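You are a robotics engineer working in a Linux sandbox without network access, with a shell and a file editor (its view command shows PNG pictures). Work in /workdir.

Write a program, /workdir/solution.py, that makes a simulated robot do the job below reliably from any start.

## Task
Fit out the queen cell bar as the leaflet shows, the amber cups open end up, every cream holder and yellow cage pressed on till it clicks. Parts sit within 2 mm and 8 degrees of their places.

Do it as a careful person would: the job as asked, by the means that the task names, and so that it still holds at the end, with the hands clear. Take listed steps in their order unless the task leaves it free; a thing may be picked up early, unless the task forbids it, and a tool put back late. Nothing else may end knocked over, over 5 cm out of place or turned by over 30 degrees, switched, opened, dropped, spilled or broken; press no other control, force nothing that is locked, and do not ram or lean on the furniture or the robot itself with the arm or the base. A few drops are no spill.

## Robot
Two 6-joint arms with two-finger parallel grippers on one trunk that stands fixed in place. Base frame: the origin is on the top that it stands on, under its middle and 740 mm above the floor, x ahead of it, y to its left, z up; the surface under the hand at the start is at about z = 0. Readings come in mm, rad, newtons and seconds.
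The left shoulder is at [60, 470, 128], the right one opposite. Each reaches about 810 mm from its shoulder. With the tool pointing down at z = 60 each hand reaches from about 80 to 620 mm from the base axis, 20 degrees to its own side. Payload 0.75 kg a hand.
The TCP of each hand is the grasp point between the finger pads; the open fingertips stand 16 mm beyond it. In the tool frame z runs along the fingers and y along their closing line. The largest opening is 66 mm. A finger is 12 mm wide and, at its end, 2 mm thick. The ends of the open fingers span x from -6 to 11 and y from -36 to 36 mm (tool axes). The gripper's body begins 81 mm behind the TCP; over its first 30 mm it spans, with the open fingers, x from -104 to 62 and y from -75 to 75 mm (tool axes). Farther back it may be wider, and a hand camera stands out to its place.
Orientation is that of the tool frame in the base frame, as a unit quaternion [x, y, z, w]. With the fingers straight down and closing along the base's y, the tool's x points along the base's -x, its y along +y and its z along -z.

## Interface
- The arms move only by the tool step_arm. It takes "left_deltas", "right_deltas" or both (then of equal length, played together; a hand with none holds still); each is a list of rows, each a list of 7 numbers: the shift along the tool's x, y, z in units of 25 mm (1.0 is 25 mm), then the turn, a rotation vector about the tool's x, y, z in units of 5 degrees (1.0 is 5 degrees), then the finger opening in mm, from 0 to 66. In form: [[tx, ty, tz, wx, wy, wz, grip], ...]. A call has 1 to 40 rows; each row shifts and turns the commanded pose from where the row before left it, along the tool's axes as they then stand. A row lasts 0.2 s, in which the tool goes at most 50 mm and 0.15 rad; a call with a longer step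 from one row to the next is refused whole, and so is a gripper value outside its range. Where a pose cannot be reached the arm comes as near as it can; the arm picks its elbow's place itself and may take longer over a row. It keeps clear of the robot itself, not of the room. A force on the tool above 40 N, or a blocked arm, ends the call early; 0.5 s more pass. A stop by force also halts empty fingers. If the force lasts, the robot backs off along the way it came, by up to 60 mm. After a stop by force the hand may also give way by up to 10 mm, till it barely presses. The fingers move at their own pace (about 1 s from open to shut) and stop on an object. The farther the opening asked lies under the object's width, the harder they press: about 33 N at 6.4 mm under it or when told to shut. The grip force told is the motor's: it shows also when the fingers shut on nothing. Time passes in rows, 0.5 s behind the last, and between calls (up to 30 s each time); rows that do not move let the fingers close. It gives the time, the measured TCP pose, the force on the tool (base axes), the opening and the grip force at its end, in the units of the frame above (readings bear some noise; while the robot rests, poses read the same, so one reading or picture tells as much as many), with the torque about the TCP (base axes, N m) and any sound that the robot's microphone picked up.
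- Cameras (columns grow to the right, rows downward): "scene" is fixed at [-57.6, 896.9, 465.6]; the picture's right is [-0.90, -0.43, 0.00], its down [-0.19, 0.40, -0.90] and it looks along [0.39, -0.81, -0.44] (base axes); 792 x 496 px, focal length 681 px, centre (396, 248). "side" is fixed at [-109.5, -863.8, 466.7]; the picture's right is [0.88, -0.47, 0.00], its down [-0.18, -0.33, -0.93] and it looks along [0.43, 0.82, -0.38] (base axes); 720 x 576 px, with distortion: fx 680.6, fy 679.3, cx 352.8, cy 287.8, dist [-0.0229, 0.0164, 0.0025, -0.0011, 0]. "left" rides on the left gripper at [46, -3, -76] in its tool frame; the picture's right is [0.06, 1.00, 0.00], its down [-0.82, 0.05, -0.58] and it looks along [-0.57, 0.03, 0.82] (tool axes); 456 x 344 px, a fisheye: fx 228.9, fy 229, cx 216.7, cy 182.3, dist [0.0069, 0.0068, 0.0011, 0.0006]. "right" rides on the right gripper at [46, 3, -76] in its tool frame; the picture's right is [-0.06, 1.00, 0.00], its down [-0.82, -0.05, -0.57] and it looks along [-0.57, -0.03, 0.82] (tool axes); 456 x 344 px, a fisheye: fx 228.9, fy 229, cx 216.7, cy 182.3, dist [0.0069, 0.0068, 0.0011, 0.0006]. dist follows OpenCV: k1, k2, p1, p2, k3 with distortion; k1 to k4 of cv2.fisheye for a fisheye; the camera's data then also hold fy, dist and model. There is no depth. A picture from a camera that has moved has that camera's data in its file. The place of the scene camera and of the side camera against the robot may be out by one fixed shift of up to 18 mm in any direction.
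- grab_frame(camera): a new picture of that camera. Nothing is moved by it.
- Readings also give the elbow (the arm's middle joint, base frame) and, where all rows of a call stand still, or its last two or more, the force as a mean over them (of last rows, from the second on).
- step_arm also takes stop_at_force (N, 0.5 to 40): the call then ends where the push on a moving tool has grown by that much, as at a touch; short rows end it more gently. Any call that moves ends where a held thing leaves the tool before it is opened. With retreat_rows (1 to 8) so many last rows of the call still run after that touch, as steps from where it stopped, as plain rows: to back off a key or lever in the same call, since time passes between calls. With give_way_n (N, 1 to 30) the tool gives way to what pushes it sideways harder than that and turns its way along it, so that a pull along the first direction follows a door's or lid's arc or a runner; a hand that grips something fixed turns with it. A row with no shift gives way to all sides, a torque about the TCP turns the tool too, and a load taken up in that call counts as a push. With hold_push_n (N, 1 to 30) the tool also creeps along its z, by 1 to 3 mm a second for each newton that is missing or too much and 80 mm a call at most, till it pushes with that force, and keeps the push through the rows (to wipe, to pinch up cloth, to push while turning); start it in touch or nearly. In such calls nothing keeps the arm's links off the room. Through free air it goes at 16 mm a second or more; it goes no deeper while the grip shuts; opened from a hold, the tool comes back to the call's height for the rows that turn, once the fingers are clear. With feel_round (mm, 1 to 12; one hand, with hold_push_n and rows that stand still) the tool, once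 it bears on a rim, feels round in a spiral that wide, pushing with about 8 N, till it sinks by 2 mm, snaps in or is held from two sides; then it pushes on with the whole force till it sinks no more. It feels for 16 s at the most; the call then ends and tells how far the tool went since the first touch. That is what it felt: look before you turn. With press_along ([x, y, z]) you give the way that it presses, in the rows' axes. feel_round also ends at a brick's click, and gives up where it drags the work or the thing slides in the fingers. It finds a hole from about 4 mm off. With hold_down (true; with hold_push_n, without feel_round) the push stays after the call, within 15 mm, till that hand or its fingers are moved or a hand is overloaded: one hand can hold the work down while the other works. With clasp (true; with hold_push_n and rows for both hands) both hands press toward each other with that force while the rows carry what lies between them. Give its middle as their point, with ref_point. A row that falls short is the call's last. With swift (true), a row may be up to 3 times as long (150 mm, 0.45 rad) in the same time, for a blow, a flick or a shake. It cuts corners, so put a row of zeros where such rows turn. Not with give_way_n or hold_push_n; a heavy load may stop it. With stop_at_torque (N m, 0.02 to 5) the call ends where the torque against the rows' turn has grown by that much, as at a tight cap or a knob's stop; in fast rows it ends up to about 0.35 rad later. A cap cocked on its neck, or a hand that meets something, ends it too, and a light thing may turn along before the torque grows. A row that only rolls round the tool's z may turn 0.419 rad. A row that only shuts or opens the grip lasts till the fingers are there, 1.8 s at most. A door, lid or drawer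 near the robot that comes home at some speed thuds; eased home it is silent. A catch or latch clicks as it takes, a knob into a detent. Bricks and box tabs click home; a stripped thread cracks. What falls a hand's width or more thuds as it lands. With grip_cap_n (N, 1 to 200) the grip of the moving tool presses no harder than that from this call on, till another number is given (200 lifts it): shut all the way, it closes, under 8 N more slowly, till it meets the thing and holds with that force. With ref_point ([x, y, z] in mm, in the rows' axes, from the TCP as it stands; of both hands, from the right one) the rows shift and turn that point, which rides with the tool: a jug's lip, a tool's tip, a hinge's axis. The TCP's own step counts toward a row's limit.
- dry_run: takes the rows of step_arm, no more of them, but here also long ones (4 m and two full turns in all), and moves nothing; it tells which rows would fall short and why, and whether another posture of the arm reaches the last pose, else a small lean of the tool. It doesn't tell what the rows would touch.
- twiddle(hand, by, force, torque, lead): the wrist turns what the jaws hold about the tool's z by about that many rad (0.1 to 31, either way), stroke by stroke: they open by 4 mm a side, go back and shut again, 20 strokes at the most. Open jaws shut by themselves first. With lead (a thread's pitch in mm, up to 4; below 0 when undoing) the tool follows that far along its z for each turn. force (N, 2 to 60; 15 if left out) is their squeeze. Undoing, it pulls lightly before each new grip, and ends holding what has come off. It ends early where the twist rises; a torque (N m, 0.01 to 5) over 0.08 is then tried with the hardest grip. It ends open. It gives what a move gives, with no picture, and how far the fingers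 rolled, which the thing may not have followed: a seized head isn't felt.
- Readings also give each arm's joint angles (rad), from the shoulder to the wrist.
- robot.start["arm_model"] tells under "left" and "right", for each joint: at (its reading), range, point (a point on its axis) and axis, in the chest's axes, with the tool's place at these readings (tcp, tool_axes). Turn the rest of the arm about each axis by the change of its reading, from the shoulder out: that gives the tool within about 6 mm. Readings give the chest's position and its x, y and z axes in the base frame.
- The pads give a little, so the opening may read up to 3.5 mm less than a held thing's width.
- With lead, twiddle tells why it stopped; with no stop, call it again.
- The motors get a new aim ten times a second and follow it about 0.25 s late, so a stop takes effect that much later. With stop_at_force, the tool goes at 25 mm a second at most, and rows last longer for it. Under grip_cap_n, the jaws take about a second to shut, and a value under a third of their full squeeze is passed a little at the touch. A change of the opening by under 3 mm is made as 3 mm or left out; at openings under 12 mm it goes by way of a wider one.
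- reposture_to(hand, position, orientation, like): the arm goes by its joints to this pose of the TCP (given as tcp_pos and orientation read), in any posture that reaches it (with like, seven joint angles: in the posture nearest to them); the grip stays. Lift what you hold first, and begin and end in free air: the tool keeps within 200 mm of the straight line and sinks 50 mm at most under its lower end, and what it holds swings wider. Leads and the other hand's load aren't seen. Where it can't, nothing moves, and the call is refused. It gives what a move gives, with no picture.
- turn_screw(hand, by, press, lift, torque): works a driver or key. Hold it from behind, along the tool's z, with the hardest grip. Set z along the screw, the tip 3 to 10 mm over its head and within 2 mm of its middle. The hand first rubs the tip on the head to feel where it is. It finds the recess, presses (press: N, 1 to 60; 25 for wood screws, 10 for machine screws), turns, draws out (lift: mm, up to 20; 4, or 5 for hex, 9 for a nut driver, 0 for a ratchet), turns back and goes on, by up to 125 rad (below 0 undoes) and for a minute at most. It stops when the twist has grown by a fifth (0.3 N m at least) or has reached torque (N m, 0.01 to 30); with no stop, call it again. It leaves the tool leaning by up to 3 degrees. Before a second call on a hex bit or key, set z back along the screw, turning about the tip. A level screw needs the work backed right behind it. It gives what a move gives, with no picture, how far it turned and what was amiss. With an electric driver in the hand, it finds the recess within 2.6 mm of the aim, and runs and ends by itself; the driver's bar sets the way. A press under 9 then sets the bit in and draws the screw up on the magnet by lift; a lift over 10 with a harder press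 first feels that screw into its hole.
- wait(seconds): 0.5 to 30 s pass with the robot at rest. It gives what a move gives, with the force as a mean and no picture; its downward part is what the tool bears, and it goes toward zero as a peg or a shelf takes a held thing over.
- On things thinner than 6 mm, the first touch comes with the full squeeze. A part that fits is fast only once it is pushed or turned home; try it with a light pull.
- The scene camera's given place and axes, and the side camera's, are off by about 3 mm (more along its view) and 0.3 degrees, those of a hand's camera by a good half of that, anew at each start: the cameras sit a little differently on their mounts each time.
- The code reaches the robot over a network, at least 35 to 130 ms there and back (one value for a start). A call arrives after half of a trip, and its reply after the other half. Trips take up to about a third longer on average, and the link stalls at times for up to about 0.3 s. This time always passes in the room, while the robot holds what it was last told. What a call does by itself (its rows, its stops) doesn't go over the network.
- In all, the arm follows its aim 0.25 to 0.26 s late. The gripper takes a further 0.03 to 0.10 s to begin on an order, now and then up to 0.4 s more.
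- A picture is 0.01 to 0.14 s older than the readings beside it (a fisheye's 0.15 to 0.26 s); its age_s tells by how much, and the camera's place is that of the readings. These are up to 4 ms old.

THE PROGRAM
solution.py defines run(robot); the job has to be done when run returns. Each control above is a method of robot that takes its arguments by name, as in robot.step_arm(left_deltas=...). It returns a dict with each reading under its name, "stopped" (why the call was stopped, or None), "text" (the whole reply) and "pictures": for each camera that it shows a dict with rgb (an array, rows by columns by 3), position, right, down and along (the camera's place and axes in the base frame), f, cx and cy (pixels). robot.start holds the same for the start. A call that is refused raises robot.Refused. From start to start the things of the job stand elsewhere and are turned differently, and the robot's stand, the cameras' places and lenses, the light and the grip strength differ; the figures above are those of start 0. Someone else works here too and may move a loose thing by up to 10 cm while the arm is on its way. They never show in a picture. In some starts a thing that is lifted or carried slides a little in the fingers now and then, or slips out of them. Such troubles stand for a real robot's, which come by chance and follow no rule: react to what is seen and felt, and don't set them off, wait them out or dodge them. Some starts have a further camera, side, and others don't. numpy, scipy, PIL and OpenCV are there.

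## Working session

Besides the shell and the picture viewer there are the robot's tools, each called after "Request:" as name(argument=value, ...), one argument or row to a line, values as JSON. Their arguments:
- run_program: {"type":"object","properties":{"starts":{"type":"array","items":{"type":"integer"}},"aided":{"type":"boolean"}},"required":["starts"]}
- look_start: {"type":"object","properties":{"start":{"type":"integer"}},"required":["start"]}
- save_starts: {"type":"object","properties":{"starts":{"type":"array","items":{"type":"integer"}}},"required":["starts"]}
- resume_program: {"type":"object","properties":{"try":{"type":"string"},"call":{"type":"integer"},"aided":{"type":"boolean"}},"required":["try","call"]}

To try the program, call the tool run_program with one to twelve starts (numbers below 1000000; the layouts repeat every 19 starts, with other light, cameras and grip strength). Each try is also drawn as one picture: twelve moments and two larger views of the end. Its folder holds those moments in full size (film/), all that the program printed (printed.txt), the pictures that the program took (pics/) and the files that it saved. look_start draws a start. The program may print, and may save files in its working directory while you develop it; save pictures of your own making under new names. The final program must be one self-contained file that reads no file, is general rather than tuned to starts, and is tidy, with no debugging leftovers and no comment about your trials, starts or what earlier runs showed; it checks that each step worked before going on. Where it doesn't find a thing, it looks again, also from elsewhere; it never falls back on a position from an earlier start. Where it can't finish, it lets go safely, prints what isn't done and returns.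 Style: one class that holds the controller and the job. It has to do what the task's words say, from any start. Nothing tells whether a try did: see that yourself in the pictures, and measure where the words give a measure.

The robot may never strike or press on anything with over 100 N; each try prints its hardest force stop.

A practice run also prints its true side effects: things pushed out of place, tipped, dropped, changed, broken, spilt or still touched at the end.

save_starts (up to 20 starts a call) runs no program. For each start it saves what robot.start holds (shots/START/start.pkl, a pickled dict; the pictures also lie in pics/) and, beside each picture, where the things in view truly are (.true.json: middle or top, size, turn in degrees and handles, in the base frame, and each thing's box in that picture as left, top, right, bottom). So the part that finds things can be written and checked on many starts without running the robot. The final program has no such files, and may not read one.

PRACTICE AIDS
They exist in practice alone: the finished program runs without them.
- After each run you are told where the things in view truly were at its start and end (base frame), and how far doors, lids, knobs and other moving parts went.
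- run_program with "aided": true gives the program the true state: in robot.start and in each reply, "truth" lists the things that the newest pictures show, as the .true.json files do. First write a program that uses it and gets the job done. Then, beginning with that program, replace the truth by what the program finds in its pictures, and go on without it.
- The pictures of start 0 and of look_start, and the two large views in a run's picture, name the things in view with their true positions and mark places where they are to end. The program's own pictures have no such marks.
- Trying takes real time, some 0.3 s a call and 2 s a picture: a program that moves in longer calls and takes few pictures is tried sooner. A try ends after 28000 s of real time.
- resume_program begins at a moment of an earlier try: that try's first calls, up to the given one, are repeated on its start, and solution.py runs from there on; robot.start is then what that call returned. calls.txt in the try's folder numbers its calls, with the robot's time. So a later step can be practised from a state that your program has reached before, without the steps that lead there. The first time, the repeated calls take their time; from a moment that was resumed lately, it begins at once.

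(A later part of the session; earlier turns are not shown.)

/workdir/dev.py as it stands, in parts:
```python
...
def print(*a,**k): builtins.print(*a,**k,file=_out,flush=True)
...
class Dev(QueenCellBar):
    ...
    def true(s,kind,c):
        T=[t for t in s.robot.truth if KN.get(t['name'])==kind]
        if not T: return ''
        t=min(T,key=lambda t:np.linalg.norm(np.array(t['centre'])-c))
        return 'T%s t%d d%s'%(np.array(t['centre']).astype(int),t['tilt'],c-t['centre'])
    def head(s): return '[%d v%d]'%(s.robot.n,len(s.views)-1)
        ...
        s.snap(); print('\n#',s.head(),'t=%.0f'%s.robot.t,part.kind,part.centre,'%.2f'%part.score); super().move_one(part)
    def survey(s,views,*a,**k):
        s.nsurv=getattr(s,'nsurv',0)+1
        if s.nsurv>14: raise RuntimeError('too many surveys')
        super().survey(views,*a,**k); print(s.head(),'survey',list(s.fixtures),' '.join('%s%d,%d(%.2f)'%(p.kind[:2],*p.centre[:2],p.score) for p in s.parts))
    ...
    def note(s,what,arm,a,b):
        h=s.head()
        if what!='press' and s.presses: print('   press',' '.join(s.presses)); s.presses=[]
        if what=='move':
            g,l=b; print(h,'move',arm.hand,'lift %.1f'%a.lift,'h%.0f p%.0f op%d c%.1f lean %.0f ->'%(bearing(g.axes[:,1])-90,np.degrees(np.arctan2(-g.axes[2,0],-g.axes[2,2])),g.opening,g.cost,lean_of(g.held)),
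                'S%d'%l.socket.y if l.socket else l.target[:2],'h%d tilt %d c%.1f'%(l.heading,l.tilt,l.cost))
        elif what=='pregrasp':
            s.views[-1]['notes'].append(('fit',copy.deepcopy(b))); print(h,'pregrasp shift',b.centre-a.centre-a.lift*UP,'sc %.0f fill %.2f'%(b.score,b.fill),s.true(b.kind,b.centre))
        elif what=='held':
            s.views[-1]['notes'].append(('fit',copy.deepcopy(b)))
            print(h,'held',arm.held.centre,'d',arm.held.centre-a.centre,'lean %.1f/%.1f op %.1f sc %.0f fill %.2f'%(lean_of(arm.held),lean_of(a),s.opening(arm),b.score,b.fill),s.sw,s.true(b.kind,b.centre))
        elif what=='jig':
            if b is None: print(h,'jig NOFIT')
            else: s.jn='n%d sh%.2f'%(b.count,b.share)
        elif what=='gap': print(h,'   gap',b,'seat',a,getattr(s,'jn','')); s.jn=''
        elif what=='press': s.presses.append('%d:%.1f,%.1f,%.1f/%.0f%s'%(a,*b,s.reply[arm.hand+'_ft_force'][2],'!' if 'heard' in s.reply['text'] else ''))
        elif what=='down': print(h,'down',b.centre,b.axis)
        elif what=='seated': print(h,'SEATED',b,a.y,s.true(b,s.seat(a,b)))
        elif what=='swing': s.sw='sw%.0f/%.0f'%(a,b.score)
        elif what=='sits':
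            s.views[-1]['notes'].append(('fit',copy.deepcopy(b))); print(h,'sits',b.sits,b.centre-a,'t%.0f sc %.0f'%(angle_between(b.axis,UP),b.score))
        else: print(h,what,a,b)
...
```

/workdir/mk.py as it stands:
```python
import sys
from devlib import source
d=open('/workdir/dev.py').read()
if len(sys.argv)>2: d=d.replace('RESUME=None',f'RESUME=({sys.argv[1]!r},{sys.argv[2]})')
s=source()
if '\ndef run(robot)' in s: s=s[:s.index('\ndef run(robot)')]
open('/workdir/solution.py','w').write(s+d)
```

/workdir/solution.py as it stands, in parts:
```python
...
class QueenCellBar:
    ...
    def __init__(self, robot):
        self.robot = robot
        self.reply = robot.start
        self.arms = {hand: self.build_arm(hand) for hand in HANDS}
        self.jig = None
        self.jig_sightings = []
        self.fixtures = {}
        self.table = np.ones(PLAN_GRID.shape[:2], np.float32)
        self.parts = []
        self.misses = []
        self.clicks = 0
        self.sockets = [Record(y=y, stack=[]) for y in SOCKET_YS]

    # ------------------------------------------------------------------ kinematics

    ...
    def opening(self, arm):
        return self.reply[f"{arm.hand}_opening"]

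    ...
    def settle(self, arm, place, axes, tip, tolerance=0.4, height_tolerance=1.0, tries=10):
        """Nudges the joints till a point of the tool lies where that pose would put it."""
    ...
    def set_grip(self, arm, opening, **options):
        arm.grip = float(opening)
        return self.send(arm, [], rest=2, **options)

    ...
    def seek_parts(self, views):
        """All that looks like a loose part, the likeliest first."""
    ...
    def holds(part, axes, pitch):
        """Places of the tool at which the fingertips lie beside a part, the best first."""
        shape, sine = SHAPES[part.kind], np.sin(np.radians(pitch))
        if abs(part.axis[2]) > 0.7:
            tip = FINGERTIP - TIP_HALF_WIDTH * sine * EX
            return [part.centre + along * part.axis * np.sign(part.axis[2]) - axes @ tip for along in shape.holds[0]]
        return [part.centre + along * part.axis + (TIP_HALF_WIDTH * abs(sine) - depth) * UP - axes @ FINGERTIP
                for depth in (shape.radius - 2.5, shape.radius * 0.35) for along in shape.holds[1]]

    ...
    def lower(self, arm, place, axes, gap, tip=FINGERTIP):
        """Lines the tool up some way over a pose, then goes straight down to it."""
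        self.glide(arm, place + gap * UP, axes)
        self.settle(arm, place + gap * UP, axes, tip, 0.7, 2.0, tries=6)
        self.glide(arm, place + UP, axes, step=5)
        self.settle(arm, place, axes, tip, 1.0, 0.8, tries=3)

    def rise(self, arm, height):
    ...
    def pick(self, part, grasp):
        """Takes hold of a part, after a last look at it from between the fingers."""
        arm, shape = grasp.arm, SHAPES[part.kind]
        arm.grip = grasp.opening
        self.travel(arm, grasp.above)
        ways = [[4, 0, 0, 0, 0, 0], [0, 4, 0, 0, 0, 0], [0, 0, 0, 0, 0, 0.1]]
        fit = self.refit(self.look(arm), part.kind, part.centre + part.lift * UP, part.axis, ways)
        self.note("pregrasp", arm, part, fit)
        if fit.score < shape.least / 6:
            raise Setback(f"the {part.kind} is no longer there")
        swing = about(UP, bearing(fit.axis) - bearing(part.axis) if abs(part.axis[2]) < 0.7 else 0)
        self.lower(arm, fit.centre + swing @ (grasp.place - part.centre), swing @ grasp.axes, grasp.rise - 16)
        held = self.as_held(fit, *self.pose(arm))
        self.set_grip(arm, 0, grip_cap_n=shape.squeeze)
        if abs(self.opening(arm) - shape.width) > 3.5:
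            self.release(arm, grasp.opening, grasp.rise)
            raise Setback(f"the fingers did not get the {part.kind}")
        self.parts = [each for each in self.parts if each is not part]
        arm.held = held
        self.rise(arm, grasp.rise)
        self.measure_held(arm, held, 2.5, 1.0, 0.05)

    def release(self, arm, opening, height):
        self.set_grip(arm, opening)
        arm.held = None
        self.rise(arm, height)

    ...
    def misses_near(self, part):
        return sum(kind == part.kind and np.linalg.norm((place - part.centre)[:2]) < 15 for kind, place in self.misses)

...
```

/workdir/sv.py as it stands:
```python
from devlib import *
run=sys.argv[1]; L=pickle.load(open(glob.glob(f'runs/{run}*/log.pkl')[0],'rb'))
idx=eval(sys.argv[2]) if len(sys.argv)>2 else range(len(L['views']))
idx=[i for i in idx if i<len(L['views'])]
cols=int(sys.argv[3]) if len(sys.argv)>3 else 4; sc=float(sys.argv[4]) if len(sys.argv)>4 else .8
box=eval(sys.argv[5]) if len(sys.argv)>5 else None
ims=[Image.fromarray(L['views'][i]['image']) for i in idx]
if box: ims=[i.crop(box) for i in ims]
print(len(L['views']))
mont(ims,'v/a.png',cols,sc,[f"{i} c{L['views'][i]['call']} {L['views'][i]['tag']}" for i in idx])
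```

```bash
cd /workdir && sed -n '138,165p' runs/024_start3/out.txt | cut -c1-220; grep -n "" runs/024_start3/calls.txt | sed -n '686,704p' | cut -c1-250; python3 sv.py 024_start3 '[123,124,125,126,138,139,140,141,142,143,222,235]' 4 1.0
```

```text
# [736 v136] t=1107 cup [324.  75.  10.] 0.05
[742 v138] ident right [324.1  72.8   5.3] tilt 91 az -87 sc 336 lead 32 fill 0.37 T[325  74   6] t90 d[-0.9 -1.2 -0.7]
[745 v139] ident right [324.1  72.9   5.5] tilt 92 az -87 sc 487 lead 95 fill 0.32 T[325  74   6] t90 d[-0.9 -1.1 -0.5]
[745 v139] move right lift -0.6 h-87 p-35 op27 c2.6 lean -57 -> [345. -21.] h100 tilt 0 c4.5
[748 v140] pregrasp shift [ 0.3 -0.5  0. ] sc 80 fill 0.39 T[325  74   6] t90 d[-0.6 -1.6 -0.5]
[762 v141] held [ 1.9 -0.1 16.5] d [ 1.6 -0.1  0.6] lean -56.7/-56.7 op 10.9 sc 82 fill 0.40 sw1/90 T[324  72  29] t90 d[-0.1 -0.6 -1.4]
[766 v142] held [ 1.5  0.2 17.3] d [-0.4  0.3  0.8] lean -56.7/-56.7 op 10.9 sc 78 fill 0.20 sw3/91 T[346 -19  43] t1 d[-1.5  1.1 -0.3]
[773 v142] down [345.8 -21.2   6.5] [-0.  0.  1.]

# [775 v142] t=1188 cup [345.8 -21.2   6.5] 1.00
[781 v144] ident right [345.6 -23.7   6.2] tilt 1 az 98 sc 672 lead 333 fill 0.58 T[346 -22   7] t0 d[-0.4 -1.7 -0.8]
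[781 v144] move right lift -0.3 h-240 p-0 op27 c0.3 lean 0 -> S-75 h-180 tilt 0 c0.4
[784 v145] pregrasp shift [-0.4 -0.2  0. ] sc 314 fill 0.70 T[346 -22   7] t0 d[-0.8 -1.9 -0.8]
[799 v146] held [ 2.7 -0.2 16.9] d [-0.1 -0.2  0.7] lean -0.5/-0.5 op 11.3 sc 152 fill 0.51 sw1/150 T[345 -23  34] t0 d[-0.6 -1.2 -0.3]
[802 v147] held [ 3.  -0.1 16.7] d [ 0.3  0.1 -0.2] lean -0.5/-0.5 op 10.9 sc 242 fill 0.50 sw2/248 T[ 202 -124   82] t1 d[-0.2 -0.   0.6]
[802 v147]    gap [ 2.2  1.5 31.3] seat [ 199.  -125.2   51.3] n152 sh0.80
[814 v148] held [ 2.6  0.  16.8] d [-0.1  0.3 -0.1] lean -0.5/-0.5 op 10.9 sc 147 fill 0.37 sw1/151 T[ 200 -125   60] t1 d[-0.5 -0.5  0.6]
[814 v148]    gap [-0.5  0.2  9.1] seat [ 199.2 -125.4   51.4] n119 sh0.83
   press 0:-0.9,-0.0,0.8/4
[823 v149] sits True [-0.5 -0.3 -0. ] t4 sc 331
[823 v149] SEATED cup -75.0 T[ 200 -125   51] t0 d[-1.1 -0.3  0.5]
[860 v159] survey ['white', 'green', 'brown'] ca357,-351(0.58) ca174,-354(0.53) ca183,-225(0.53) ca273,-519(0.52)

# [860 v159] t=1299 cage [ 357. -351.   10.] 0.58
[866 v161] ident right [ 356.3 -350.8   11.5] tilt 90 az -113 sc 3917 lead 855 fill 0.28 T[ 358 -349   12] t90 d[-1.7 -1.8 -0.5]
[866 v161] move right lift -0.1 h-113 p55 op37 c3.6 lean -145 -> [ 426. -318.] h-80 tilt -90 c5.0
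[869 v162] pregrasp shift [-0.3  0.7  0. ] sc 1125 fill 0.16 T[ 358 -349   12] t90 d[-2.  -1.1 -0.5]
[882 v163] held [ 7.1 -0.5  7.8] d [ 1.9 -0.5 -0.2] lean -147.5/-145.1 op 21.4 sc 1135 fill 0.25 sw2/1135 T[ 359 -350   47] t90 d[-1.8  0.2 -1.2]
686:686 1018.2 s grab_frame
687:687 1042.7 s step_arm
688:688 1043.5 s step_arm
689:689 1043.6 s grab_frame
690:690 1044.6 s step_arm
691:691 1045.4 s step_arm
692:692 1046.2 s step_arm
693:693 1046.9 s step_arm
694:694 1048.1 s step_arm
695:695 1048.8 s step_arm
696:696 1049.6 s step_arm
697:697 1050.4 s step_arm
698:698 1052.7 s step_arm
699:699 1054.1 s step_arm
700:700 1055.4 s step_arm
701:701 1056.4 s step_arm
702:702 1058.4 s step_arm
703:703 1059.1 s reposture_to
704:704 1060.5 s step_arm
243
```

View /workdir/v/a.png

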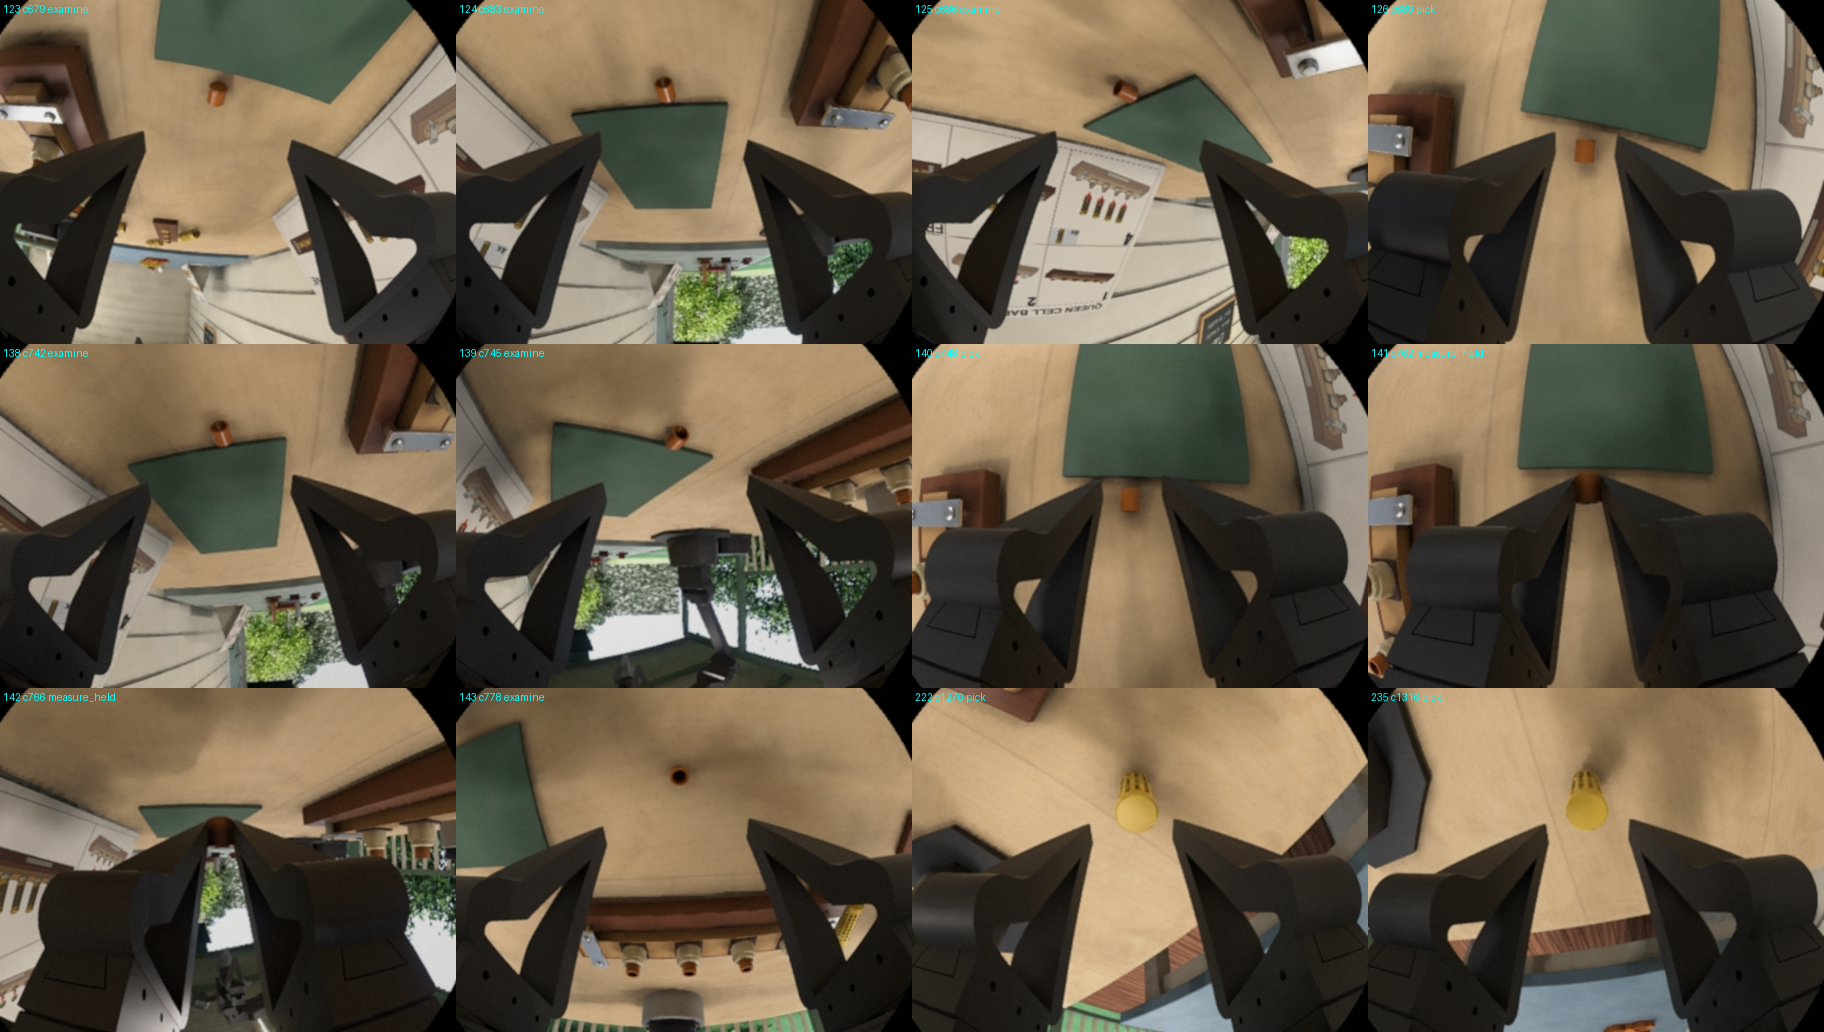

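```bash
cd /workdir && cat > ed.py <<'E'
def sub(f,a,b,n=1):
    f=f if '/' in f or f.endswith('dev.py') else __import__('glob').glob(f'/workdir/src/{f}*')[0]
    s=open(f).read(); assert s.count(a)==n,(f,a,s.count(a)); open(f,'w').write(s.replace(a,b))
def between(f,a,b,new):
    f=f if '/' in f or f.endswith('dev.py') else __import__('glob').glob(f'/workdir/src/{f}*')[0]
    s=open(f).read(); assert s.count(a)==1,(f,a,s.count(a)); i=s.index(a); j=len(s) if b is None else s.index(b,i+1)
    open(f,'w').write(s[:i]+new+s[j:])
E
python3 - <<'E'
from ed import *
sub('20','arm.grip = float(opening)','arm.grip = min(float(opening), 66.0)')
sub('80','if fit.score < shape.least / 6:','if fit.score < 10:')
sub('70','for depth in (shape.radius - 2.5, shape.radius * 0.35)','for depth in (min(shape.radius - 1.2, 9), shape.radius * 0.4)')
sub('80','''        self.settle(arm, place, axes, tip, 1.0, 0.8, tries=3)
''','''        self.note("lower", arm, self.settle(arm, place, axes, tip, 1.0, 0.8, tries=3), None)
''')
sub('90','''        self.parts = []
        for part in self.seek_parts(views):
            wanted = sum(part.kind not in socket.stack for socket in self.sockets)
            if sum(each.kind == part.kind and not self.misses_near(each) for each in self.parts) < wanted:
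                self.parts.append(part)
''','''        self.parts = [part for part in self.parts if part.score >= 1 and not self.misses_near(part)]
        for part in self.seek_parts(views):
            wanted = sum(part.kind not in socket.stack for socket in self.sockets)
            same = [each for each in self.parts if each.kind == part.kind]
            if (sum(not self.misses_near(each) for each in same) < wanted
                    and not any(each.score >= 1 and np.linalg.norm((each.centre - part.centre)[:2]) < 30 for each in same)):
                self.parts.append(part)
''')
sub('dev.py',"        elif what=='swing'","        elif what=='lower': s.lw='lw%s'%a\n        elif what=='swing'")
sub('dev.py',"s.sw,s.true(b.kind,b.centre))","s.sw,s.true(b.kind,b.centre),getattr(s,'lw','')); s.lw=''")
sub('dev.py',"print(h,'down',b.centre,b.axis)","print(h,'down',b.centre,b.axis,s.lw); s.lw=''")
sub('dev.py',"    def survey(s,views,*a,**k):\n","    def release(s,arm,*a):\n        if not arm.held: print(s.head(),'missed op',s.opening(arm),s.lw)\n        super().release(arm,*a)\n    def survey(s,views,*a,**k):\n")
E
cat > rep.sh <<'E'
#!/bin/bash
for d in /workdir/runs/$1_start*; do echo "== $(basename $d)"; grep -E "Looking|END|Traceback|Error|does not sit|>>|missed|not done|Not done" $d/out.txt | grep -v "heard: snap" | cut -c1-170 | uniq -c | head -${2:-14}; done
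E
chmod +x rep.sh; python3 mk.py && python3 -c "import ast;ast.parse(open('solution.py').read())"
```

```text
(no output)
```

Request:
run_program(
  starts=[4,5,6,7,8,9,10,11,12,13,14,15],
  aided=true,
)

```text
start 4: the program ran to its end; ended at 1552 s after 1029 calls; force stops 0; side effects: none; picture: runs/025_start4/film.png
truly, at the start (base frame, mm): amber cell cup middle [99.0, 291.0, 7.0], turned 134.0 degrees; amber cell cup middle [241.0, 219.0, 12.0], turned -72.0 degrees; amber cell cup middle [256.0, 171.0, 12.0], turned -72.0 degrees; amber cell cup middle [235.0, 52.0, 7.0], turned -18.0 degrees; cream cup holder middle [308.0, 426.0, 8.0], turned -118.0 degrees; yellow roller cage middle [306.0, -191.0, 12.0], turned -79.0 degrees; cream cup holder middle [298.0, 237.0, 13.0], turned -72.0 degrees; yellow roller cage middle [272.0, -371.0, 11.0], turned 0.0 degrees; cream cup holder middle [313.0, 189.0, 13.0], turned -72.0 degrees; yellow roller cage middle [317.0, -349.0, 12.0], turned 89.0 degrees; cream cup holder middle [222.0, 10.0, 8.0], turned -112.0 degrees; yellow roller cage middle [150.0, -301.0, 12.0], turned 82.0 degrees; leaflet middle [483.0, -3.0, 133.0], turned -89.0 degrees; green parts board middle [277.0, 204.0, 3.0], turned -72.0 degrees; peg board middle [210.0, -350.0, 11.0], turned -90.0 degrees
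truly, at the end (base frame, mm): amber cell cup middle [150.0, -125.0, 51.0], turned 102.0 degrees; amber cell cup middle [150.0, -25.0, 51.0], turned -175.0 degrees; amber cell cup middle [150.0, 25.0, 51.0], turned -141.0 degrees; amber cell cup middle [150.0, -75.0, 51.0], turned -109.0 degrees; cream cup holder middle [150.0, -75.0, 42.0], turned 142.0 degrees; yellow roller cage middle [150.0, -25.0, 79.0], turned 93.0 degrees; cream cup holder middle [150.0, -25.0, 42.0], turned -152.0 degrees; yellow roller cage middle [150.0, -75.0, 79.0], turned -77.0 degrees; cream cup holder middle [150.0, 25.0, 42.0], turned -92.0 degrees; yellow roller cage middle [150.0, 25.0, 79.0], turned 95.0 degrees; cream cup holder middle [150.0, -125.0, 42.0], turned -52.0 degrees; yellow roller cage middle [150.0, -125.0, 79.0], turned 164.0 degrees; peg board middle [210.0, -350.0, 11.0], turned -90.0 degrees; green parts board middle [277.0, 204.0, 3.0], turned -72.0 degrees

start 5: the program ran to its end; ended at 1774 s after 1139 calls; force stops 0; side effects: none; picture: runs/025_start5/film.png
truly, at the start (base frame, mm): amber cell cup middle [313.0, 287.0, 12.0], turned -93.0 degrees; amber cell cup middle [310.0, 238.0, 12.0], turned -93.0 degrees; amber cell cup middle [307.0, 188.0, 12.0], turned -93.0 degrees; amber cell cup middle [331.0, 94.0, 8.0], turned 81.0 degrees; cream cup holder middle [97.0, 209.0, 8.0], turned 116.0 degrees; yellow roller cage middle [388.0, -223.0, 12.0], turned 85.0 degrees; cream cup holder middle [205.0, 140.0, 8.0], turned 48.0 degrees; yellow roller cage middle [338.0, -109.0, 12.0], turned 109.0 degrees; cream cup holder middle [367.0, 184.0, 13.0], turned -93.0 degrees; yellow roller cage middle [374.0, -536.0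, 12.0], turned -87.0 degrees; cream cup holder middle [366.0, -26.0, 8.0], turned 83.0 degrees; yellow roller cage middle [375.0, -317.0, 12.0], turned 108.0 degrees; green parts board middle [339.0, 211.0, 3.0], turned -93.0 degrees; leaflet middle [559.0, -32.0, 133.0], turned -99.0 degrees; peg board middle [310.0, -400.0, 11.0], turned -90.0 degrees
truly, at the end (base frame, mm): amber cell cup middle [250.0, -125.0, 51.0], turned 85.0 degrees; amber cell cup middle [250.0, -175.0, 51.0], turned 147.0 degrees; amber cell cup middle [250.0, -75.0, 51.0], turned -152.0 degrees; amber cell cup middle [250.0, -25.0, 51.0], turned -179.0 degrees; cream cup holder middle [250.0, -75.0, 42.0], turned 115.0 degrees; yellow roller cage middle [250.0, -25.0, 79.0], turned 154.0 degrees; cream cup holder middle [250.0, -125.0, 42.0], turned -14.0 degrees; yellow roller cage middle [250.0, -175.0, 79.0], turned -162.0 degrees; cream cup holder middle [250.0, -25.0, 42.0], turned -135.0 degrees; yellow roller cage middle [250.0, -75.0, 79.0], turned -180.0 degrees; cream cup holder middle [250.0, -175.0, 42.0], turned 164.0 degrees; yellow roller cage middle [250.0, -125.0, 79.0], turned -162.0 degrees; peg board middle [310.0, -400.0, 11.0], turned -90.0 degrees; green parts board middle [339.0, 211.0, 3.0], turned -93.0 degrees

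start 6: the program ran to its end; ended at 2032 s after 1323 calls; force stops 0; side effects: none; picture: runs/025_start6/film.png
truly, at the start (base frame, mm): amber cell cup middle [266.0, 254.0, 12.0], turned -57.0 degrees; amber cell cup middle [258.0, 197.0, 12.0], turned 7.0 degrees; amber cell cup middle [241.0, 145.0, 12.0], turned -170.0 degrees; amber cell cup middle [285.0, 47.0, 12.0], turned -164.0 degrees; cream cup holder middle [482.0, 279.0, 8.0], turned 136.0 degrees; yellow roller cage middle [408.0, -96.0, 12.0], turned 72.0 degrees; cream cup holder middle [298.0, 187.0, 13.0], turned -87.0 degrees; yellow roller cage middle [398.0, -487.0, 12.0], turned -65.0 degrees; cream cup holder middle [117.0, -3.0, 8.0], turned -104.0 degrees; yellow roller cage middle [382.0, -322.0, 12.0], turned 80.0 degrees; cream cup holder middle [193.0, -138.0, 8.0], turned -162.0 degrees; yellow roller cage middle [269.0, -409.0, 12.0], turned 155.0 degrees; green parts board middle [295.0, 151.0, 3.0], turned -87.0 degrees; leaflet middle [571.0, -136.0, 133.0], turned -93.0 degrees; peg board middle [320.0, -468.0, 11.0], turned -95.0 degrees
truly, at the end (base frame, mm): amber cell cup middle [250.0, -225.0, 51.0], turned 73.0 degrees; amber cell cup middle [250.0, -125.0, 51.0], turned -114.0 degrees; amber cell cup middle [250.0, -175.0, 51.0], turned -38.0 degrees; amber cell cup middle [250.0, -75.0, 51.0], turned -84.0 degrees; cream cup holder middle [250.0, -125.0, 42.0], turned 115.0 degrees; yellow roller cage middle [250.0, -125.0, 79.0], turned -49.0 degrees; cream cup holder middle [250.0, -75.0, 42.0], turned -107.0 degrees; yellow roller cage middle [250.0, -75.0, 79.0], turned -73.0 degrees; cream cup holder middle [250.0, -225.0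, 42.0], turned 77.0 degrees; yellow roller cage middle [250.0, -175.0, 79.0], turned -41.0 degrees; cream cup holder middle [250.0, -175.0, 42.0], turned -163.0 degrees; yellow roller cage middle [250.0, -225.0, 79.0], turned 158.0 degrees; peg board middle [320.0, -468.0, 11.0], turned -95.0 degrees; green parts board middle [295.0, 151.0, 3.0], turned -87.0 degrees

start 7: the program ran to its end; ended at 1771 s after 1153 calls; force stops 0; side effects: none; picture: runs/025_start7/film.png
truly, at the start (base frame, mm): amber cell cup middle [240.0, 206.0, 12.0], turned -121.0 degrees; amber cell cup middle [226.0, 178.0, 12.0], turned 162.0 degrees; amber cell cup middle [188.0, 121.0, 12.0], turned -121.0 degrees; amber cell cup middle [434.0, -2.0, 7.0], turned 149.0 degrees; cream cup holder middle [153.0, 309.0, 8.0], turned 30.0 degrees; yellow roller cage middle [298.0, -524.0, 12.0], turned 7.0 degrees; cream cup holder middle [265.0, 132.0, 13.0], turned -121.0 degrees; yellow roller cage middle [231.0, -229.0, 12.0], turned 107.0 degrees; cream cup holder middle [239.0, 89.0, 13.0], turned -121.0 degrees; yellow roller cage middle [368.0, -374.0, 11.0], turned -1.0 degrees; cream cup holder middle [464.0, -224.0, 8.0], turned -148.0 degrees; yellow roller cage middle [462.0, -393.0, 12.0], turned 175.0 degrees; green parts board middle [227.0, 126.0, 3.0], turned -121.0 degrees; peg board middle [315.0, -367.0, 11.0], turned -83.0 degrees; leaflet middle [645.0, -152.0, 133.0], turned -85.0 degrees
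truly, at the end (base frame, mm): amber cell cup middle [300.0, -175.0, 51.0], turned 179.0 degrees; amber cell cup middle [300.0, -75.0, 51.0], turned 61.0 degrees; amber cell cup middle [300.0, -125.0, 51.0], turned -59.0 degrees; amber cell cup middle [300.0, -25.0, 51.0], turned -131.0 degrees; cream cup holder middle [300.0, -125.0, 42.0], turned 88.0 degrees; yellow roller cage middle [300.0, -25.0, 79.0], turned 22.0 degrees; cream cup holder middle [300.0, -75.0, 42.0], turned 100.0 degrees; yellow roller cage middle [300.0, -75.0, 79.0], turned -36.0 degrees; cream cup holder middle [300.0, -25.0, 42.0], turned -164.0 degrees; yellow roller cage middle [300.0, -125.0, 79.0], turned -130.0 degrees; cream cup holder middle [300.0, -175.0, 42.0], turned -88.0 degrees; yellow roller cage middle [300.0, -175.0, 79.0], turned 172.0 degrees; peg board middle [315.0, -367.0, 11.0], turned -83.0 degrees; green parts board middle [227.0, 126.0, 3.0], turned -121.0 degrees

start 8: the program ran to its end; ended at 1842 s after 1202 calls; force stops 0; side effects: none; picture: runs/025_start8/film.png
truly, at the start (base frame, mm): amber cell cup middle [261.0, 212.0, 7.0], turned 169.0 degrees; amber cell cup middle [341.0, 105.0, 12.0], turned -92.0 degrees; amber cell cup middle [339.0, 55.0, 12.0], turned -92.0 degrees; amber cell cup middle [337.0, 5.0, 12.0], turned -92.0 degrees; cream cup holder middle [460.0, 238.0, 8.0], turned -27.0 degrees; yellow roller cage middle [207.0, -334.0, 12.0], turned 122.0 degrees; cream cup holder middle [401.0, 103.0, 13.0], turned -92.0 degrees; yellow roller cage middle [338.0, -405.0, 18.0], turned -15.0 degrees; cream cup holder middle [220.0, 174.0, 8.0], turned -60.0 degrees; yellow roller cage middle [358.0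, -173.0, 12.0], turned -99.0 degrees; cream cup holder middle [353.0, -120.0, 8.0], turned 175.0 degrees; yellow roller cage middle [387.0, -580.0, 12.0], turned 89.0 degrees; green parts board middle [370.0, 79.0, 3.0], turned -92.0 degrees; leaflet middle [588.0, -22.0, 133.0], turned -79.0 degrees; peg board middle [314.0, -504.0, 11.0], turned -73.0 degrees
truly, at the end (base frame, mm): amber cell cup middle [250.0, -175.0, 51.0], turned 70.0 degrees; amber cell cup middle [250.0, -75.0, 51.0], turned -110.0 degrees; amber cell cup middle [250.0, -125.0, 51.0], turned -111.0 degrees; amber cell cup middle [250.0, -225.0, 51.0], turned -12.0 degrees; cream cup holder middle [250.0, -225.0, 42.0], turned 97.0 degrees; yellow roller cage middle [250.0, -125.0, 79.0], turned -136.0 degrees; cream cup holder middle [250.0, -75.0, 42.0], turned -170.0 degrees; yellow roller cage middle [250.0, -225.0, 79.0], turned 39.0 degrees; cream cup holder middle [250.0, -175.0, 42.0], turned -139.0 degrees; yellow roller cage middle [250.0, -175.0, 79.0], turned 165.0 degrees; cream cup holder middle [250.0, -125.0, 42.0], turned -105.0 degrees; yellow roller cage middle [250.0, -75.0, 79.0], turned 81.0 degrees; peg board middle [314.0, -504.0, 11.0], turned -73.0 degrees

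start 9: the program ran to its end; ended at 2586 s after 1571 calls; force stops 0; side effects: none; picture: runs/025_start9/film.png
truly, at the start (base frame, mm): amber cell cup middle [184.0, 322.0, 12.0], turned 28.0 degrees; amber cell cup middle [170.0, 275.0, 12.0], turned -90.0 degrees; amber cell cup middle [170.0, 225.0, 12.0], turned -90.0 degrees; amber cell cup middle [122.0, 195.0, 6.0], turned 91.0 degrees; cream cup holder middle [312.0, 380.0, 8.0], turned 160.0 degrees; yellow roller cage middle [255.0, -93.0, 12.0], turned 30.0 degrees; cream cup holder middle [204.0, 265.0, 13.0], turned 3.0 degrees; yellow roller cage middle [322.0, -503.0, 12.0], turned 102.0 degrees; cream cup holder middle [312.0, 218.0, 8.0], turned -58.0 degrees; yellow roller cage middle [221.0, -351.0, 12.0], turned 155.0 degrees; cream cup holder middle [223.0, 80.0, 8.0], turned 49.0 degrees; yellow roller cage middle [246.0, -296.0, 12.0], turned -133.0 degrees; leaflet middle [488.0, 38.0, 133.0], turned -97.0 degrees; green parts board middle [200.0, 250.0, 3.0], turned -90.0 degrees; peg board middle [314.0, -323.0, 11.0], turned -87.0 degrees
truly, at the end (base frame, mm): amber cell cup middle [150.0, -25.0, 51.0], turned -10.0 degrees; amber cell cup middle [150.0, -75.0, 52.0], turned -131.0 degrees; amber cell cup middle [150.0, 25.0, 51.0], turned -149.0 degrees; amber cell cup middle [150.0, -125.0, 51.0], turned -157.0 degrees; cream cup holder middle [150.0, -75.0, 42.0], turned 59.0 degrees; yellow roller cage middle [150.0, -25.0, 79.0], turned -73.0 degrees; cream cup holder middle [150.0, 25.0, 42.0], turned 4.0 degrees; yellow roller cage middle [320.0, -495.0, 12.0], turned 102.0 degrees; cream cup holder middle [150.0, -25.0, 42.0], turned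 -79.0 degrees; yellow roller cage middle [150.0, -75.0, 79.0], turned 175.0 degrees; cream cup holder middle [150.0, -125.0, 42.0], turned 128.0 degrees; yellow roller cage middle [150.0, -125.0, 79.0], turned -131.0 degrees; green parts board middle [200.0, 250.0, 3.0], turned -90.0 degrees; peg board middle [318.0, -322.0, 11.0], turned -88.0 degrees

start 10: the program ran to its end; ended at 1511 s after 868 calls; force stops 0; side effects: none; picture: runs/025_start10/film.png
truly, at the start (base frame, mm): amber cell cup middle [269.0, 405.0, 12.0], turned -83.0 degrees; amber cell cup middle [275.0, 355.0, 12.0], turned -83.0 degrees; amber cell cup middle [281.0, 305.0, 12.0], turned -83.0 degrees; amber cell cup middle [287.0, 256.0, 12.0], turned -83.0 degrees; cream cup holder middle [241.0, 439.0, 11.0], turned -165.0 degrees; yellow roller cage middle [167.0, -158.0, 12.0], turned 163.0 degrees; cream cup holder middle [153.0, 284.0, 8.0], turned 114.0 degrees; yellow roller cage middle [353.0, -334.0, 12.0], turned 161.0 degrees; cream cup holder middle [341.0, 312.0, 13.0], turned -83.0 degrees; yellow roller cage middle [319.0, -420.0, 12.0], turned 55.0 degrees; cream cup holder middle [59.0, 83.0, 8.0], turned -132.0 degrees; yellow roller cage middle [323.0, -239.0, 12.0], turned 116.0 degrees; leaflet middle [539.0, 64.0, 133.0], turned -77.0 degrees; green parts board middle [308.0, 334.0, 3.0], turned -83.0 degrees; peg board middle [244.0, -314.0, 11.0], turned -89.0 degrees
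truly, at the end (base frame, mm): amber cell cup middle [269.0, 405.0, 12.0], turned -83.0 degrees; amber cell cup middle [275.0, 355.0, 12.0], turned -83.0 degrees; amber cell cup middle [281.0, 305.0, 12.0], turned -83.0 degrees; amber cell cup middle [287.0, 256.0, 12.0], turned -83.0 degrees; cream cup holder middle [241.0, 439.0, 11.0], turned -165.0 degrees; yellow roller cage middle [167.0, -158.0, 12.0], turned 163.0 degrees; cream cup holder middle [200.0, 25.0, 42.0], turned 74.0 degrees; yellow roller cage middle [353.0, -334.0, 12.0], turned 161.0 degrees; cream cup holder middle [200.0, 75.0, 42.0], turned 176.0 degrees; yellow roller cage middle [319.0, -420.0, 12.0], turned 55.0 degrees; cream cup holder middle [200.0, -25.0, 42.0], turned -11.0 degrees; yellow roller cage middle [323.0, -239.0, 12.0], turned 116.0 degrees; green parts board middle [308.0, 334.0, 3.0], turned -83.0 degrees; peg board middle [244.0, -314.0, 11.0], turned -89.0 degrees

start 11: the program ran to its end; ended at 1624 s after 943 calls; force stops 0; side effects: none; picture: runs/025_start11/film.png
truly, at the start (base frame, mm): amber cell cup middle [388.0, 207.0, 7.0], turned 121.0 degrees; amber cell cup middle [252.0, 299.0, 12.0], turned -87.0 degrees; amber cell cup middle [254.0, 249.0, 12.0], turned -87.0 degrees; amber cell cup middle [243.0, 209.0, 12.0], turned -146.0 degrees; cream cup holder middle [331.0, 458.0, 8.0], turned 17.0 degrees; yellow roller cage middle [194.0, -310.0, 12.0], turned -106.0 degrees; cream cup holder middle [312.0, 302.0, 13.0], turned -87.0 degrees; yellow roller cage middle [389.0, -161.0, 12.0], turned -127.0 degrees; cream cup holder middle [289.0, 253.0, 13.0], turned -95.0 degrees; yellow roller cage middle [249.0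, -419.0, 12.0], turned 126.0 degrees; cream cup holder middle [379.0, 70.0, 8.0], turned -99.0 degrees; yellow roller cage middle [200.0, -210.0, 12.0], turned 146.0 degrees; green parts board middle [283.0, 276.0, 3.0], turned -87.0 degrees; leaflet middle [596.0, -68.0, 133.0], turned -94.0 degrees; peg board middle [310.0, -350.0, 11.0], turned -90.0 degrees
truly, at the end (base frame, mm): amber cell cup middle [388.0, 207.0, 7.0], turned 121.0 degrees; amber cell cup middle [252.0, 299.0, 12.0], turned -87.0 degrees; amber cell cup middle [254.0, 249.0, 12.0], turned -87.0 degrees; amber cell cup middle [243.0, 209.0, 12.0], turned -146.0 degrees; cream cup holder middle [331.0, 458.0, 8.0], turned 17.0 degrees; yellow roller cage middle [194.0, -310.0, 12.0], turned -106.0 degrees; cream cup holder middle [250.0, -75.0, 42.0], turned -107.0 degrees; yellow roller cage middle [389.0, -161.0, 12.0], turned -127.0 degrees; cream cup holder middle [250.0, -25.0, 42.0], turned -75.0 degrees; yellow roller cage middle [249.0, -419.0, 12.0], turned 126.0 degrees; cream cup holder middle [250.0, 25.0, 42.0], turned -139.0 degrees; yellow roller cage middle [200.0, -210.0, 12.0], turned 146.0 degrees; green parts board middle [283.0, 276.0, 3.0], turned -87.0 degrees; peg board middle [310.0, -350.0, 11.0], turned -90.0 degrees

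start 12: the program ran to its end; ended at 1199 s after 827 calls; force stops 0; side effects: none; picture: runs/025_start12/film.png
truly, at the start (base frame, mm): amber cell cup middle [393.0, 356.0, 7.0], turned -28.0 degrees; amber cell cup middle [182.0, 309.0, 12.0], turned -69.0 degrees; amber cell cup middle [199.0, 262.0, 12.0], turned -69.0 degrees; amber cell cup middle [307.0, 129.0, 7.0], turned 130.0 degrees; cream cup holder middle [364.0, 278.0, 8.0], turned -55.0 degrees; yellow roller cage middle [400.0, -300.0, 12.0], turned -40.0 degrees; cream cup holder middle [316.0, 337.0, 8.0], turned 114.0 degrees; yellow roller cage middle [414.0, -236.0, 12.0], turned -96.0 degrees; cream cup holder middle [255.0, 283.0, 13.0], turned -69.0 degrees; yellow roller cage middle [202.0, -314.0, 12.0], turned -73.0 degrees; cream cup holder middle [328.0, 18.0, 8.0], turned 34.0 degrees; yellow roller cage middle [211.0, -370.0, 12.0], turned 163.0 degrees; leaflet middle [558.0, -50.0, 133.0], turned -91.0 degrees; green parts board middle [219.0, 296.0, 3.0], turned -69.0 degrees; peg board middle [310.0, -350.0, 11.0], turned -90.0 degrees
truly, at the end (base frame, mm): amber cell cup middle [250.0, 25.0, 51.0], turned -87.0 degrees; amber cell cup middle [250.0, -125.0, 52.0], turned 6.0 degrees; amber cell cup middle [250.0, -75.0, 51.0], turned -133.0 degrees; amber cell cup middle [250.0, -25.0, 51.0], turned 71.0 degrees; cream cup holder middle [250.0, -25.0, 42.0], turned -174.0 degrees; yellow roller cage middle [400.0, -300.0, 12.0], turned -40.0 degrees; cream cup holder middle [250.0, -75.0, 42.0], turned -8.0 degrees; yellow roller cage middle [414.0, -236.0, 12.0], turned -96.0 degrees; cream cup holder middle [250.0, 25.0, 42.0],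 turned -169.0 degrees; yellow roller cage middle [202.0, -314.0, 12.0], turned -73.0 degrees; cream cup holder middle [250.0, -125.0, 42.0], turned 98.0 degrees; yellow roller cage middle [211.0, -370.0, 12.0], turned 163.0 degrees; peg board middle [310.0, -350.0, 11.0], turned -90.0 degrees; green parts board middle [219.0, 296.0, 3.0], turned -69.0 degrees

start 13: the program ran to its end; ended at 2003 s after 1250 calls; force stops 0; side effects: none; picture: runs/025_start13/film.png
truly, at the start (base frame, mm): amber cell cup middle [281.0, 286.0, 12.0], turned -20.0 degrees; amber cell cup middle [296.0, 207.0, 12.0], turned -99.0 degrees; amber cell cup middle [456.0, 97.0, 7.0], turned -25.0 degrees; amber cell cup middle [383.0, 48.0, 7.0], turned -96.0 degrees; cream cup holder middle [157.0, 350.0, 8.0], turned 99.0 degrees; yellow roller cage middle [277.0, -465.0, 12.0], turned -50.0 degrees; cream cup holder middle [355.0, 197.0, 13.0], turned -99.0 degrees; yellow roller cage middle [413.0, -68.0, 12.0], turned 102.0 degrees; cream cup holder middle [454.0, 24.0, 8.0], turned 40.0 degrees; yellow roller cage middle [437.0, -335.0, 12.0], turned 176.0 degrees; cream cup holder middle [369.0, -179.0, 8.0], turned -152.0 degrees; yellow roller cage middle [371.0, -243.0, 12.0], turned -32.0 degrees; green parts board middle [322.0, 177.0, 3.0], turned -99.0 degrees; leaflet middle [631.0, -145.0, 133.0], turned -87.0 degrees; peg board middle [360.0, -400.0, 11.0], turned -90.0 degrees
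truly, at the end (base frame, mm): amber cell cup middle [300.0, -125.0, 51.0], turned 1.0 degrees; amber cell cup middle [300.0, -25.0, 51.0], turned -81.0 degrees; amber cell cup middle [300.0, -75.0, 51.0], turned 11.0 degrees; cream cup holder middle [300.0, -75.0, 42.0], turned -17.0 degrees; yellow roller cage middle [300.0, -75.0, 79.0], turned -18.0 degrees; cream cup holder middle [300.0, -25.0, 42.0], turned 179.0 degrees; yellow roller cage middle [300.0, -25.0, 79.0], turned 36.0 degrees; cream cup holder middle [300.0, -175.0, 42.0], turned 164.0 degrees; yellow roller cage middle [300.0, -175.0, 79.0], turned 165.0 degrees; cream cup holder middle [300.0, -125.0, 42.0], turned -72.0 degrees; yellow roller cage middle [300.0, -125.0, 79.0], turned -56.0 degrees; peg board middle [360.0, -400.0, 11.0], turned -90.0 degrees; green parts board middle [322.0, 177.0, 3.0], turned -99.0 degrees

start 14: the program ran to its end; ended at 2059 s after 1369 calls; force stops 1, the hardest at 44 N; side effects: none; picture: runs/025_start14/film.png
truly, at the start (base frame, mm): amber cell cup middle [265.0, 242.0, 12.0], turned 12.0 degrees; amber cell cup middle [299.0, 198.0, 12.0], turned -179.0 degrees; amber cell cup middle [271.0, 121.0, 12.0], turned -89.0 degrees; amber cell cup middle [168.0, -15.0, 7.0], turned -26.0 degrees; cream cup holder middle [199.0, 157.0, 8.0], turned 12.0 degrees; yellow roller cage middle [222.0, -542.0, 18.0], turned 139.0 degrees; cream cup holder middle [456.0, 128.0, 8.0], turned -172.0 degrees; yellow roller cage middle [235.0, -456.0, 18.0], turned -145.0 degrees; cream cup holder middle [331.0, 122.0, 13.0], turned -89.0 degrees; yellow roller cage middle [189.0, -373.0, 12.0], turned -97.0 degrees; cream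 cup holder middle [329.0, -1.0, 8.0], turned -149.0 degrees; yellow roller cage middle [400.0, -446.0, 12.0], turned -17.0 degrees; green parts board middle [301.0, 147.0, 3.0], turned -89.0 degrees; leaflet middle [548.0, -203.0, 133.0], turned -106.0 degrees
truly, at the end (base frame, mm): amber cell cup middle [250.0, -225.0, 51.0], turned -83.0 degrees; amber cell cup middle [250.0, -125.0, 51.0], turned -172.0 degrees; amber cell cup middle [250.0, -75.0, 52.0], turned -146.0 degrees; amber cell cup middle [250.0, -175.0, 51.0], turned -99.0 degrees; cream cup holder middle [250.0, -225.0, 42.0], turned 37.0 degrees; yellow roller cage middle [222.0, -542.0, 18.0], turned 139.0 degrees; cream cup holder middle [250.0, -175.0, 42.0], turned 77.0 degrees; yellow roller cage middle [235.0, -456.0, 18.0], turned -145.0 degrees; cream cup holder middle [250.0, -75.0, 42.0], turned 31.0 degrees; yellow roller cage middle [189.0, -373.0, 12.0], turned -97.0 degrees; cream cup holder middle [250.0, -125.0, 42.0], turned -71.0 degrees; yellow roller cage middle [400.0, -446.0, 12.0], turned -17.0 degrees; green parts board middle [301.0, 147.0, 3.0], turned -89.0 degrees; peg board middle [282.0, -490.0, 11.0], turned -102.0 degrees; leaflet middle [548.0, -203.0, 133.0], turned -106.0 degrees

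start 15: the program ran to its end; ended at 2104 s after 1411 calls; force stops 0; side effects: none; picture: runs/025_start15/film.png
truly, at the start (base frame, mm): amber cell cup middle [197.0, 193.0, 7.0], turned 179.0 degrees; amber cell cup middle [250.0, 209.0, 6.0], turned -98.0 degrees; amber cell cup middle [294.0, 183.0, 12.0], turned -95.0 degrees; amber cell cup middle [441.0, 41.0, 7.0], turned 147.0 degrees; cream cup holder middle [227.0, 330.0, 8.0], turned -68.0 degrees; yellow roller cage middle [316.0, -89.0, 12.0], turned -112.0 degrees; cream cup holder middle [134.0, 198.0, 8.0], turned -137.0 degrees; yellow roller cage middle [246.0, -439.0, 12.0], turned 106.0 degrees; cream cup holder middle [354.0, 178.0, 13.0], turned -95.0 degrees; yellow roller cage middle [393.0, -226.0, 12.0], turned 139.0 degrees; cream cup holder middle [382.0, 11.0, 8.0], turned -77.0 degrees; yellow roller cage middle [280.0, -329.0, 12.0], turned -131.0 degrees; green parts board middle [326.0, 205.0, 3.0], turned -95.0 degrees; leaflet middle [582.0, -10.0, 133.0], turned -89.0 degrees; peg board middle [359.0, -401.0, 11.0], turned -84.0 degrees
truly, at the end (base frame, mm): amber cell cup middle [250.0, -125.0, 51.0], turned -61.0 degrees; amber cell cup middle [250.0, -175.0, 51.0], turned 62.0 degrees; amber cell cup middle [250.0, -75.0, 51.0], turned 169.0 degrees; amber cell cup middle [250.0, -25.0, 51.0], turned 45.0 degrees; cream cup holder middle [250.0, -175.0, 42.0], turned -167.0 degrees; yellow roller cage middle [250.0, -25.0, 79.0], turned 7.0 degrees; cream cup holder middle [250.0, -75.0, 42.0], turned 143.0 degrees; yellow roller cage middle [250.0, -75.0, 79.0], turned 0.0 degrees; cream cup holder middle [250.0, -25.0, 42.0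], turned -156.0 degrees; yellow roller cage middle [250.0, -175.0, 79.0], turned -1.0 degrees; cream cup holder middle [250.0, -125.0, 42.0], turned -37.0 degrees; yellow roller cage middle [250.0, -125.0, 79.0], turned 161.0 degrees; peg board middle [359.0, -401.0, 11.0], turned -84.0 degrees; green parts board middle [326.0, 205.0, 3.0], turned -95.0 degrees
```

```bash
cd /workdir && ./rep.sh 025
```

```text
== 025_start10
     13 Looking again: no holder is where one seemed to be.
      1 Traceback (most recent call last):
      1     if s.nsurv>14: raise RuntimeError('too many surveys')
      1 RuntimeError: too many surveys
      1 END calls 868 views 227 t 1511 real 1004 cpu 137 [0, 1, 1, 1]
== 025_start11
     13 Looking again: no holder is where one seemed to be.
      1 Traceback (most recent call last):
      1     if s.nsurv>14: raise RuntimeError('too many surveys')
      1 RuntimeError: too many surveys
      1 END calls 943 views 235 t 1624 real 1080 cpu 140 [0, 1, 1, 1]
== 025_start12
      2 Looking again: no cup is where one seemed to be.
     30 Looking again: a place is out of reach.
      1 END calls 827 views 152 t 1199 real 840 cpu 88 [2, 2, 2, 2]
== 025_start13
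      2 A cup does not sit right; it is taken up again.
      1       >> 960 stopped in row 19 (left hand): the held thing left the tool; the commanded pose is now the measured one
      1 Looking again: the left arm stopped: stopped in row 19 (left hand): the held thing left the tool; the commanded pose is now the measured one.
      1 END calls 1250 views 236 t 2003 real 1359 cpu 172 [3, 3, 3, 3]
== 025_start14
      1 Looking again: a holder does not go home.
      1 A cup does not sit right; it is taken up again.
      1 [847 v162] missed op 0.0 lw[0.3 0.1 0.3]
      1 Looking again: the fingers did not get the cup.
      1       >> 913 stopped in row 1 (right hand): the held thing left the tool; the commanded pose is now the measured one
      1 Looking again: the right arm stopped: stopped in row 1 (right hand): the held thing left the tool; the commanded pose is now the measured one.
      1       >> 996 stopped in row 2 (right hand): the force on the tool passed its limit at 44 N (the readings are from after the stop); the commanded pose is now the measured 
      1 Looking again: the right arm stopped: stopped in row 2 (right hand): the force on the tool passed its limit at 44 N (the readings are from after the stop); the commanded 
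      8 Looking again: no cup is to be seen.
      1 Traceback (most recent call last):
      1     if s.nsurv>14: raise RuntimeError('too many surveys')
      1 RuntimeError: too many surveys
      1 END calls 1369 views 295 t 2058 real 1373 cpu 170 [2, 1, 2, 2]
== 025_start15
      1 Looking again: a cage does not go home.
      1 END calls 1411 views 247 t 2104 real 1435 cpu 174 [3, 3, 3, 3]
== 025_start4
      1 END calls 1029 views 195 t 1552 real 1125 cpu 139 [3, 3, 3, 3]
== 025_start5
      1 END calls 1139 views 204 t 1774 real 1228 cpu 140 [3, 3, 3, 3]
== 025_start6
      2 A cup does not sit right; it is taken up again.
      1 Looking again: the arm fell short of its goal.
      1 END calls 1323 views 246 t 2032 real 1442 cpu 198 [3, 3, 3, 3]
== 025_start7
      1 Looking again: no holder is where one seemed to be.
      1 A cup does not sit right; it is taken up again.
      1 END calls 1153 views 224 t 1771 real 1244 cpu 164 [3, 3, 3, 3]
== 025_start8
      1       >> 422 stopped in row 34 (left hand): the held thing left the tool; the commanded pose is now the measured one
      1 Looking again: the left arm stopped: stopped in row 34 (left hand): the held thing left the tool; the commanded pose is now the measured one.
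      1 END calls 1202 views 221 t 1842 real 1263 cpu 151 [3, 3, 3, 3]
== 025_start9
      4 Looking again: no cup is to be seen.
      1 Looking again: no clear way was found.
      1 [1297 v258] missed op 0.0 lw[  3.1  -1.  -12.9]
      1 Looking again: the fingers did not get the cage.
      3 Looking again: no way was found to move a cage.
      1 [1489 v309] missed op 0.0 lw[  1.3   0.7 -19.6]
      1 Looking again: the fingers did not get the cage.
      1 Looking again: no way was found to move a cage.
      1 Traceback (most recent call last):
      1     if s.nsurv>14: raise RuntimeError('too many surveys')
      1 RuntimeError: too many surveys
      1 END calls 1571 views 332 t 2586 real 1732 cpu 244 [3, 3, 3, 2]
```

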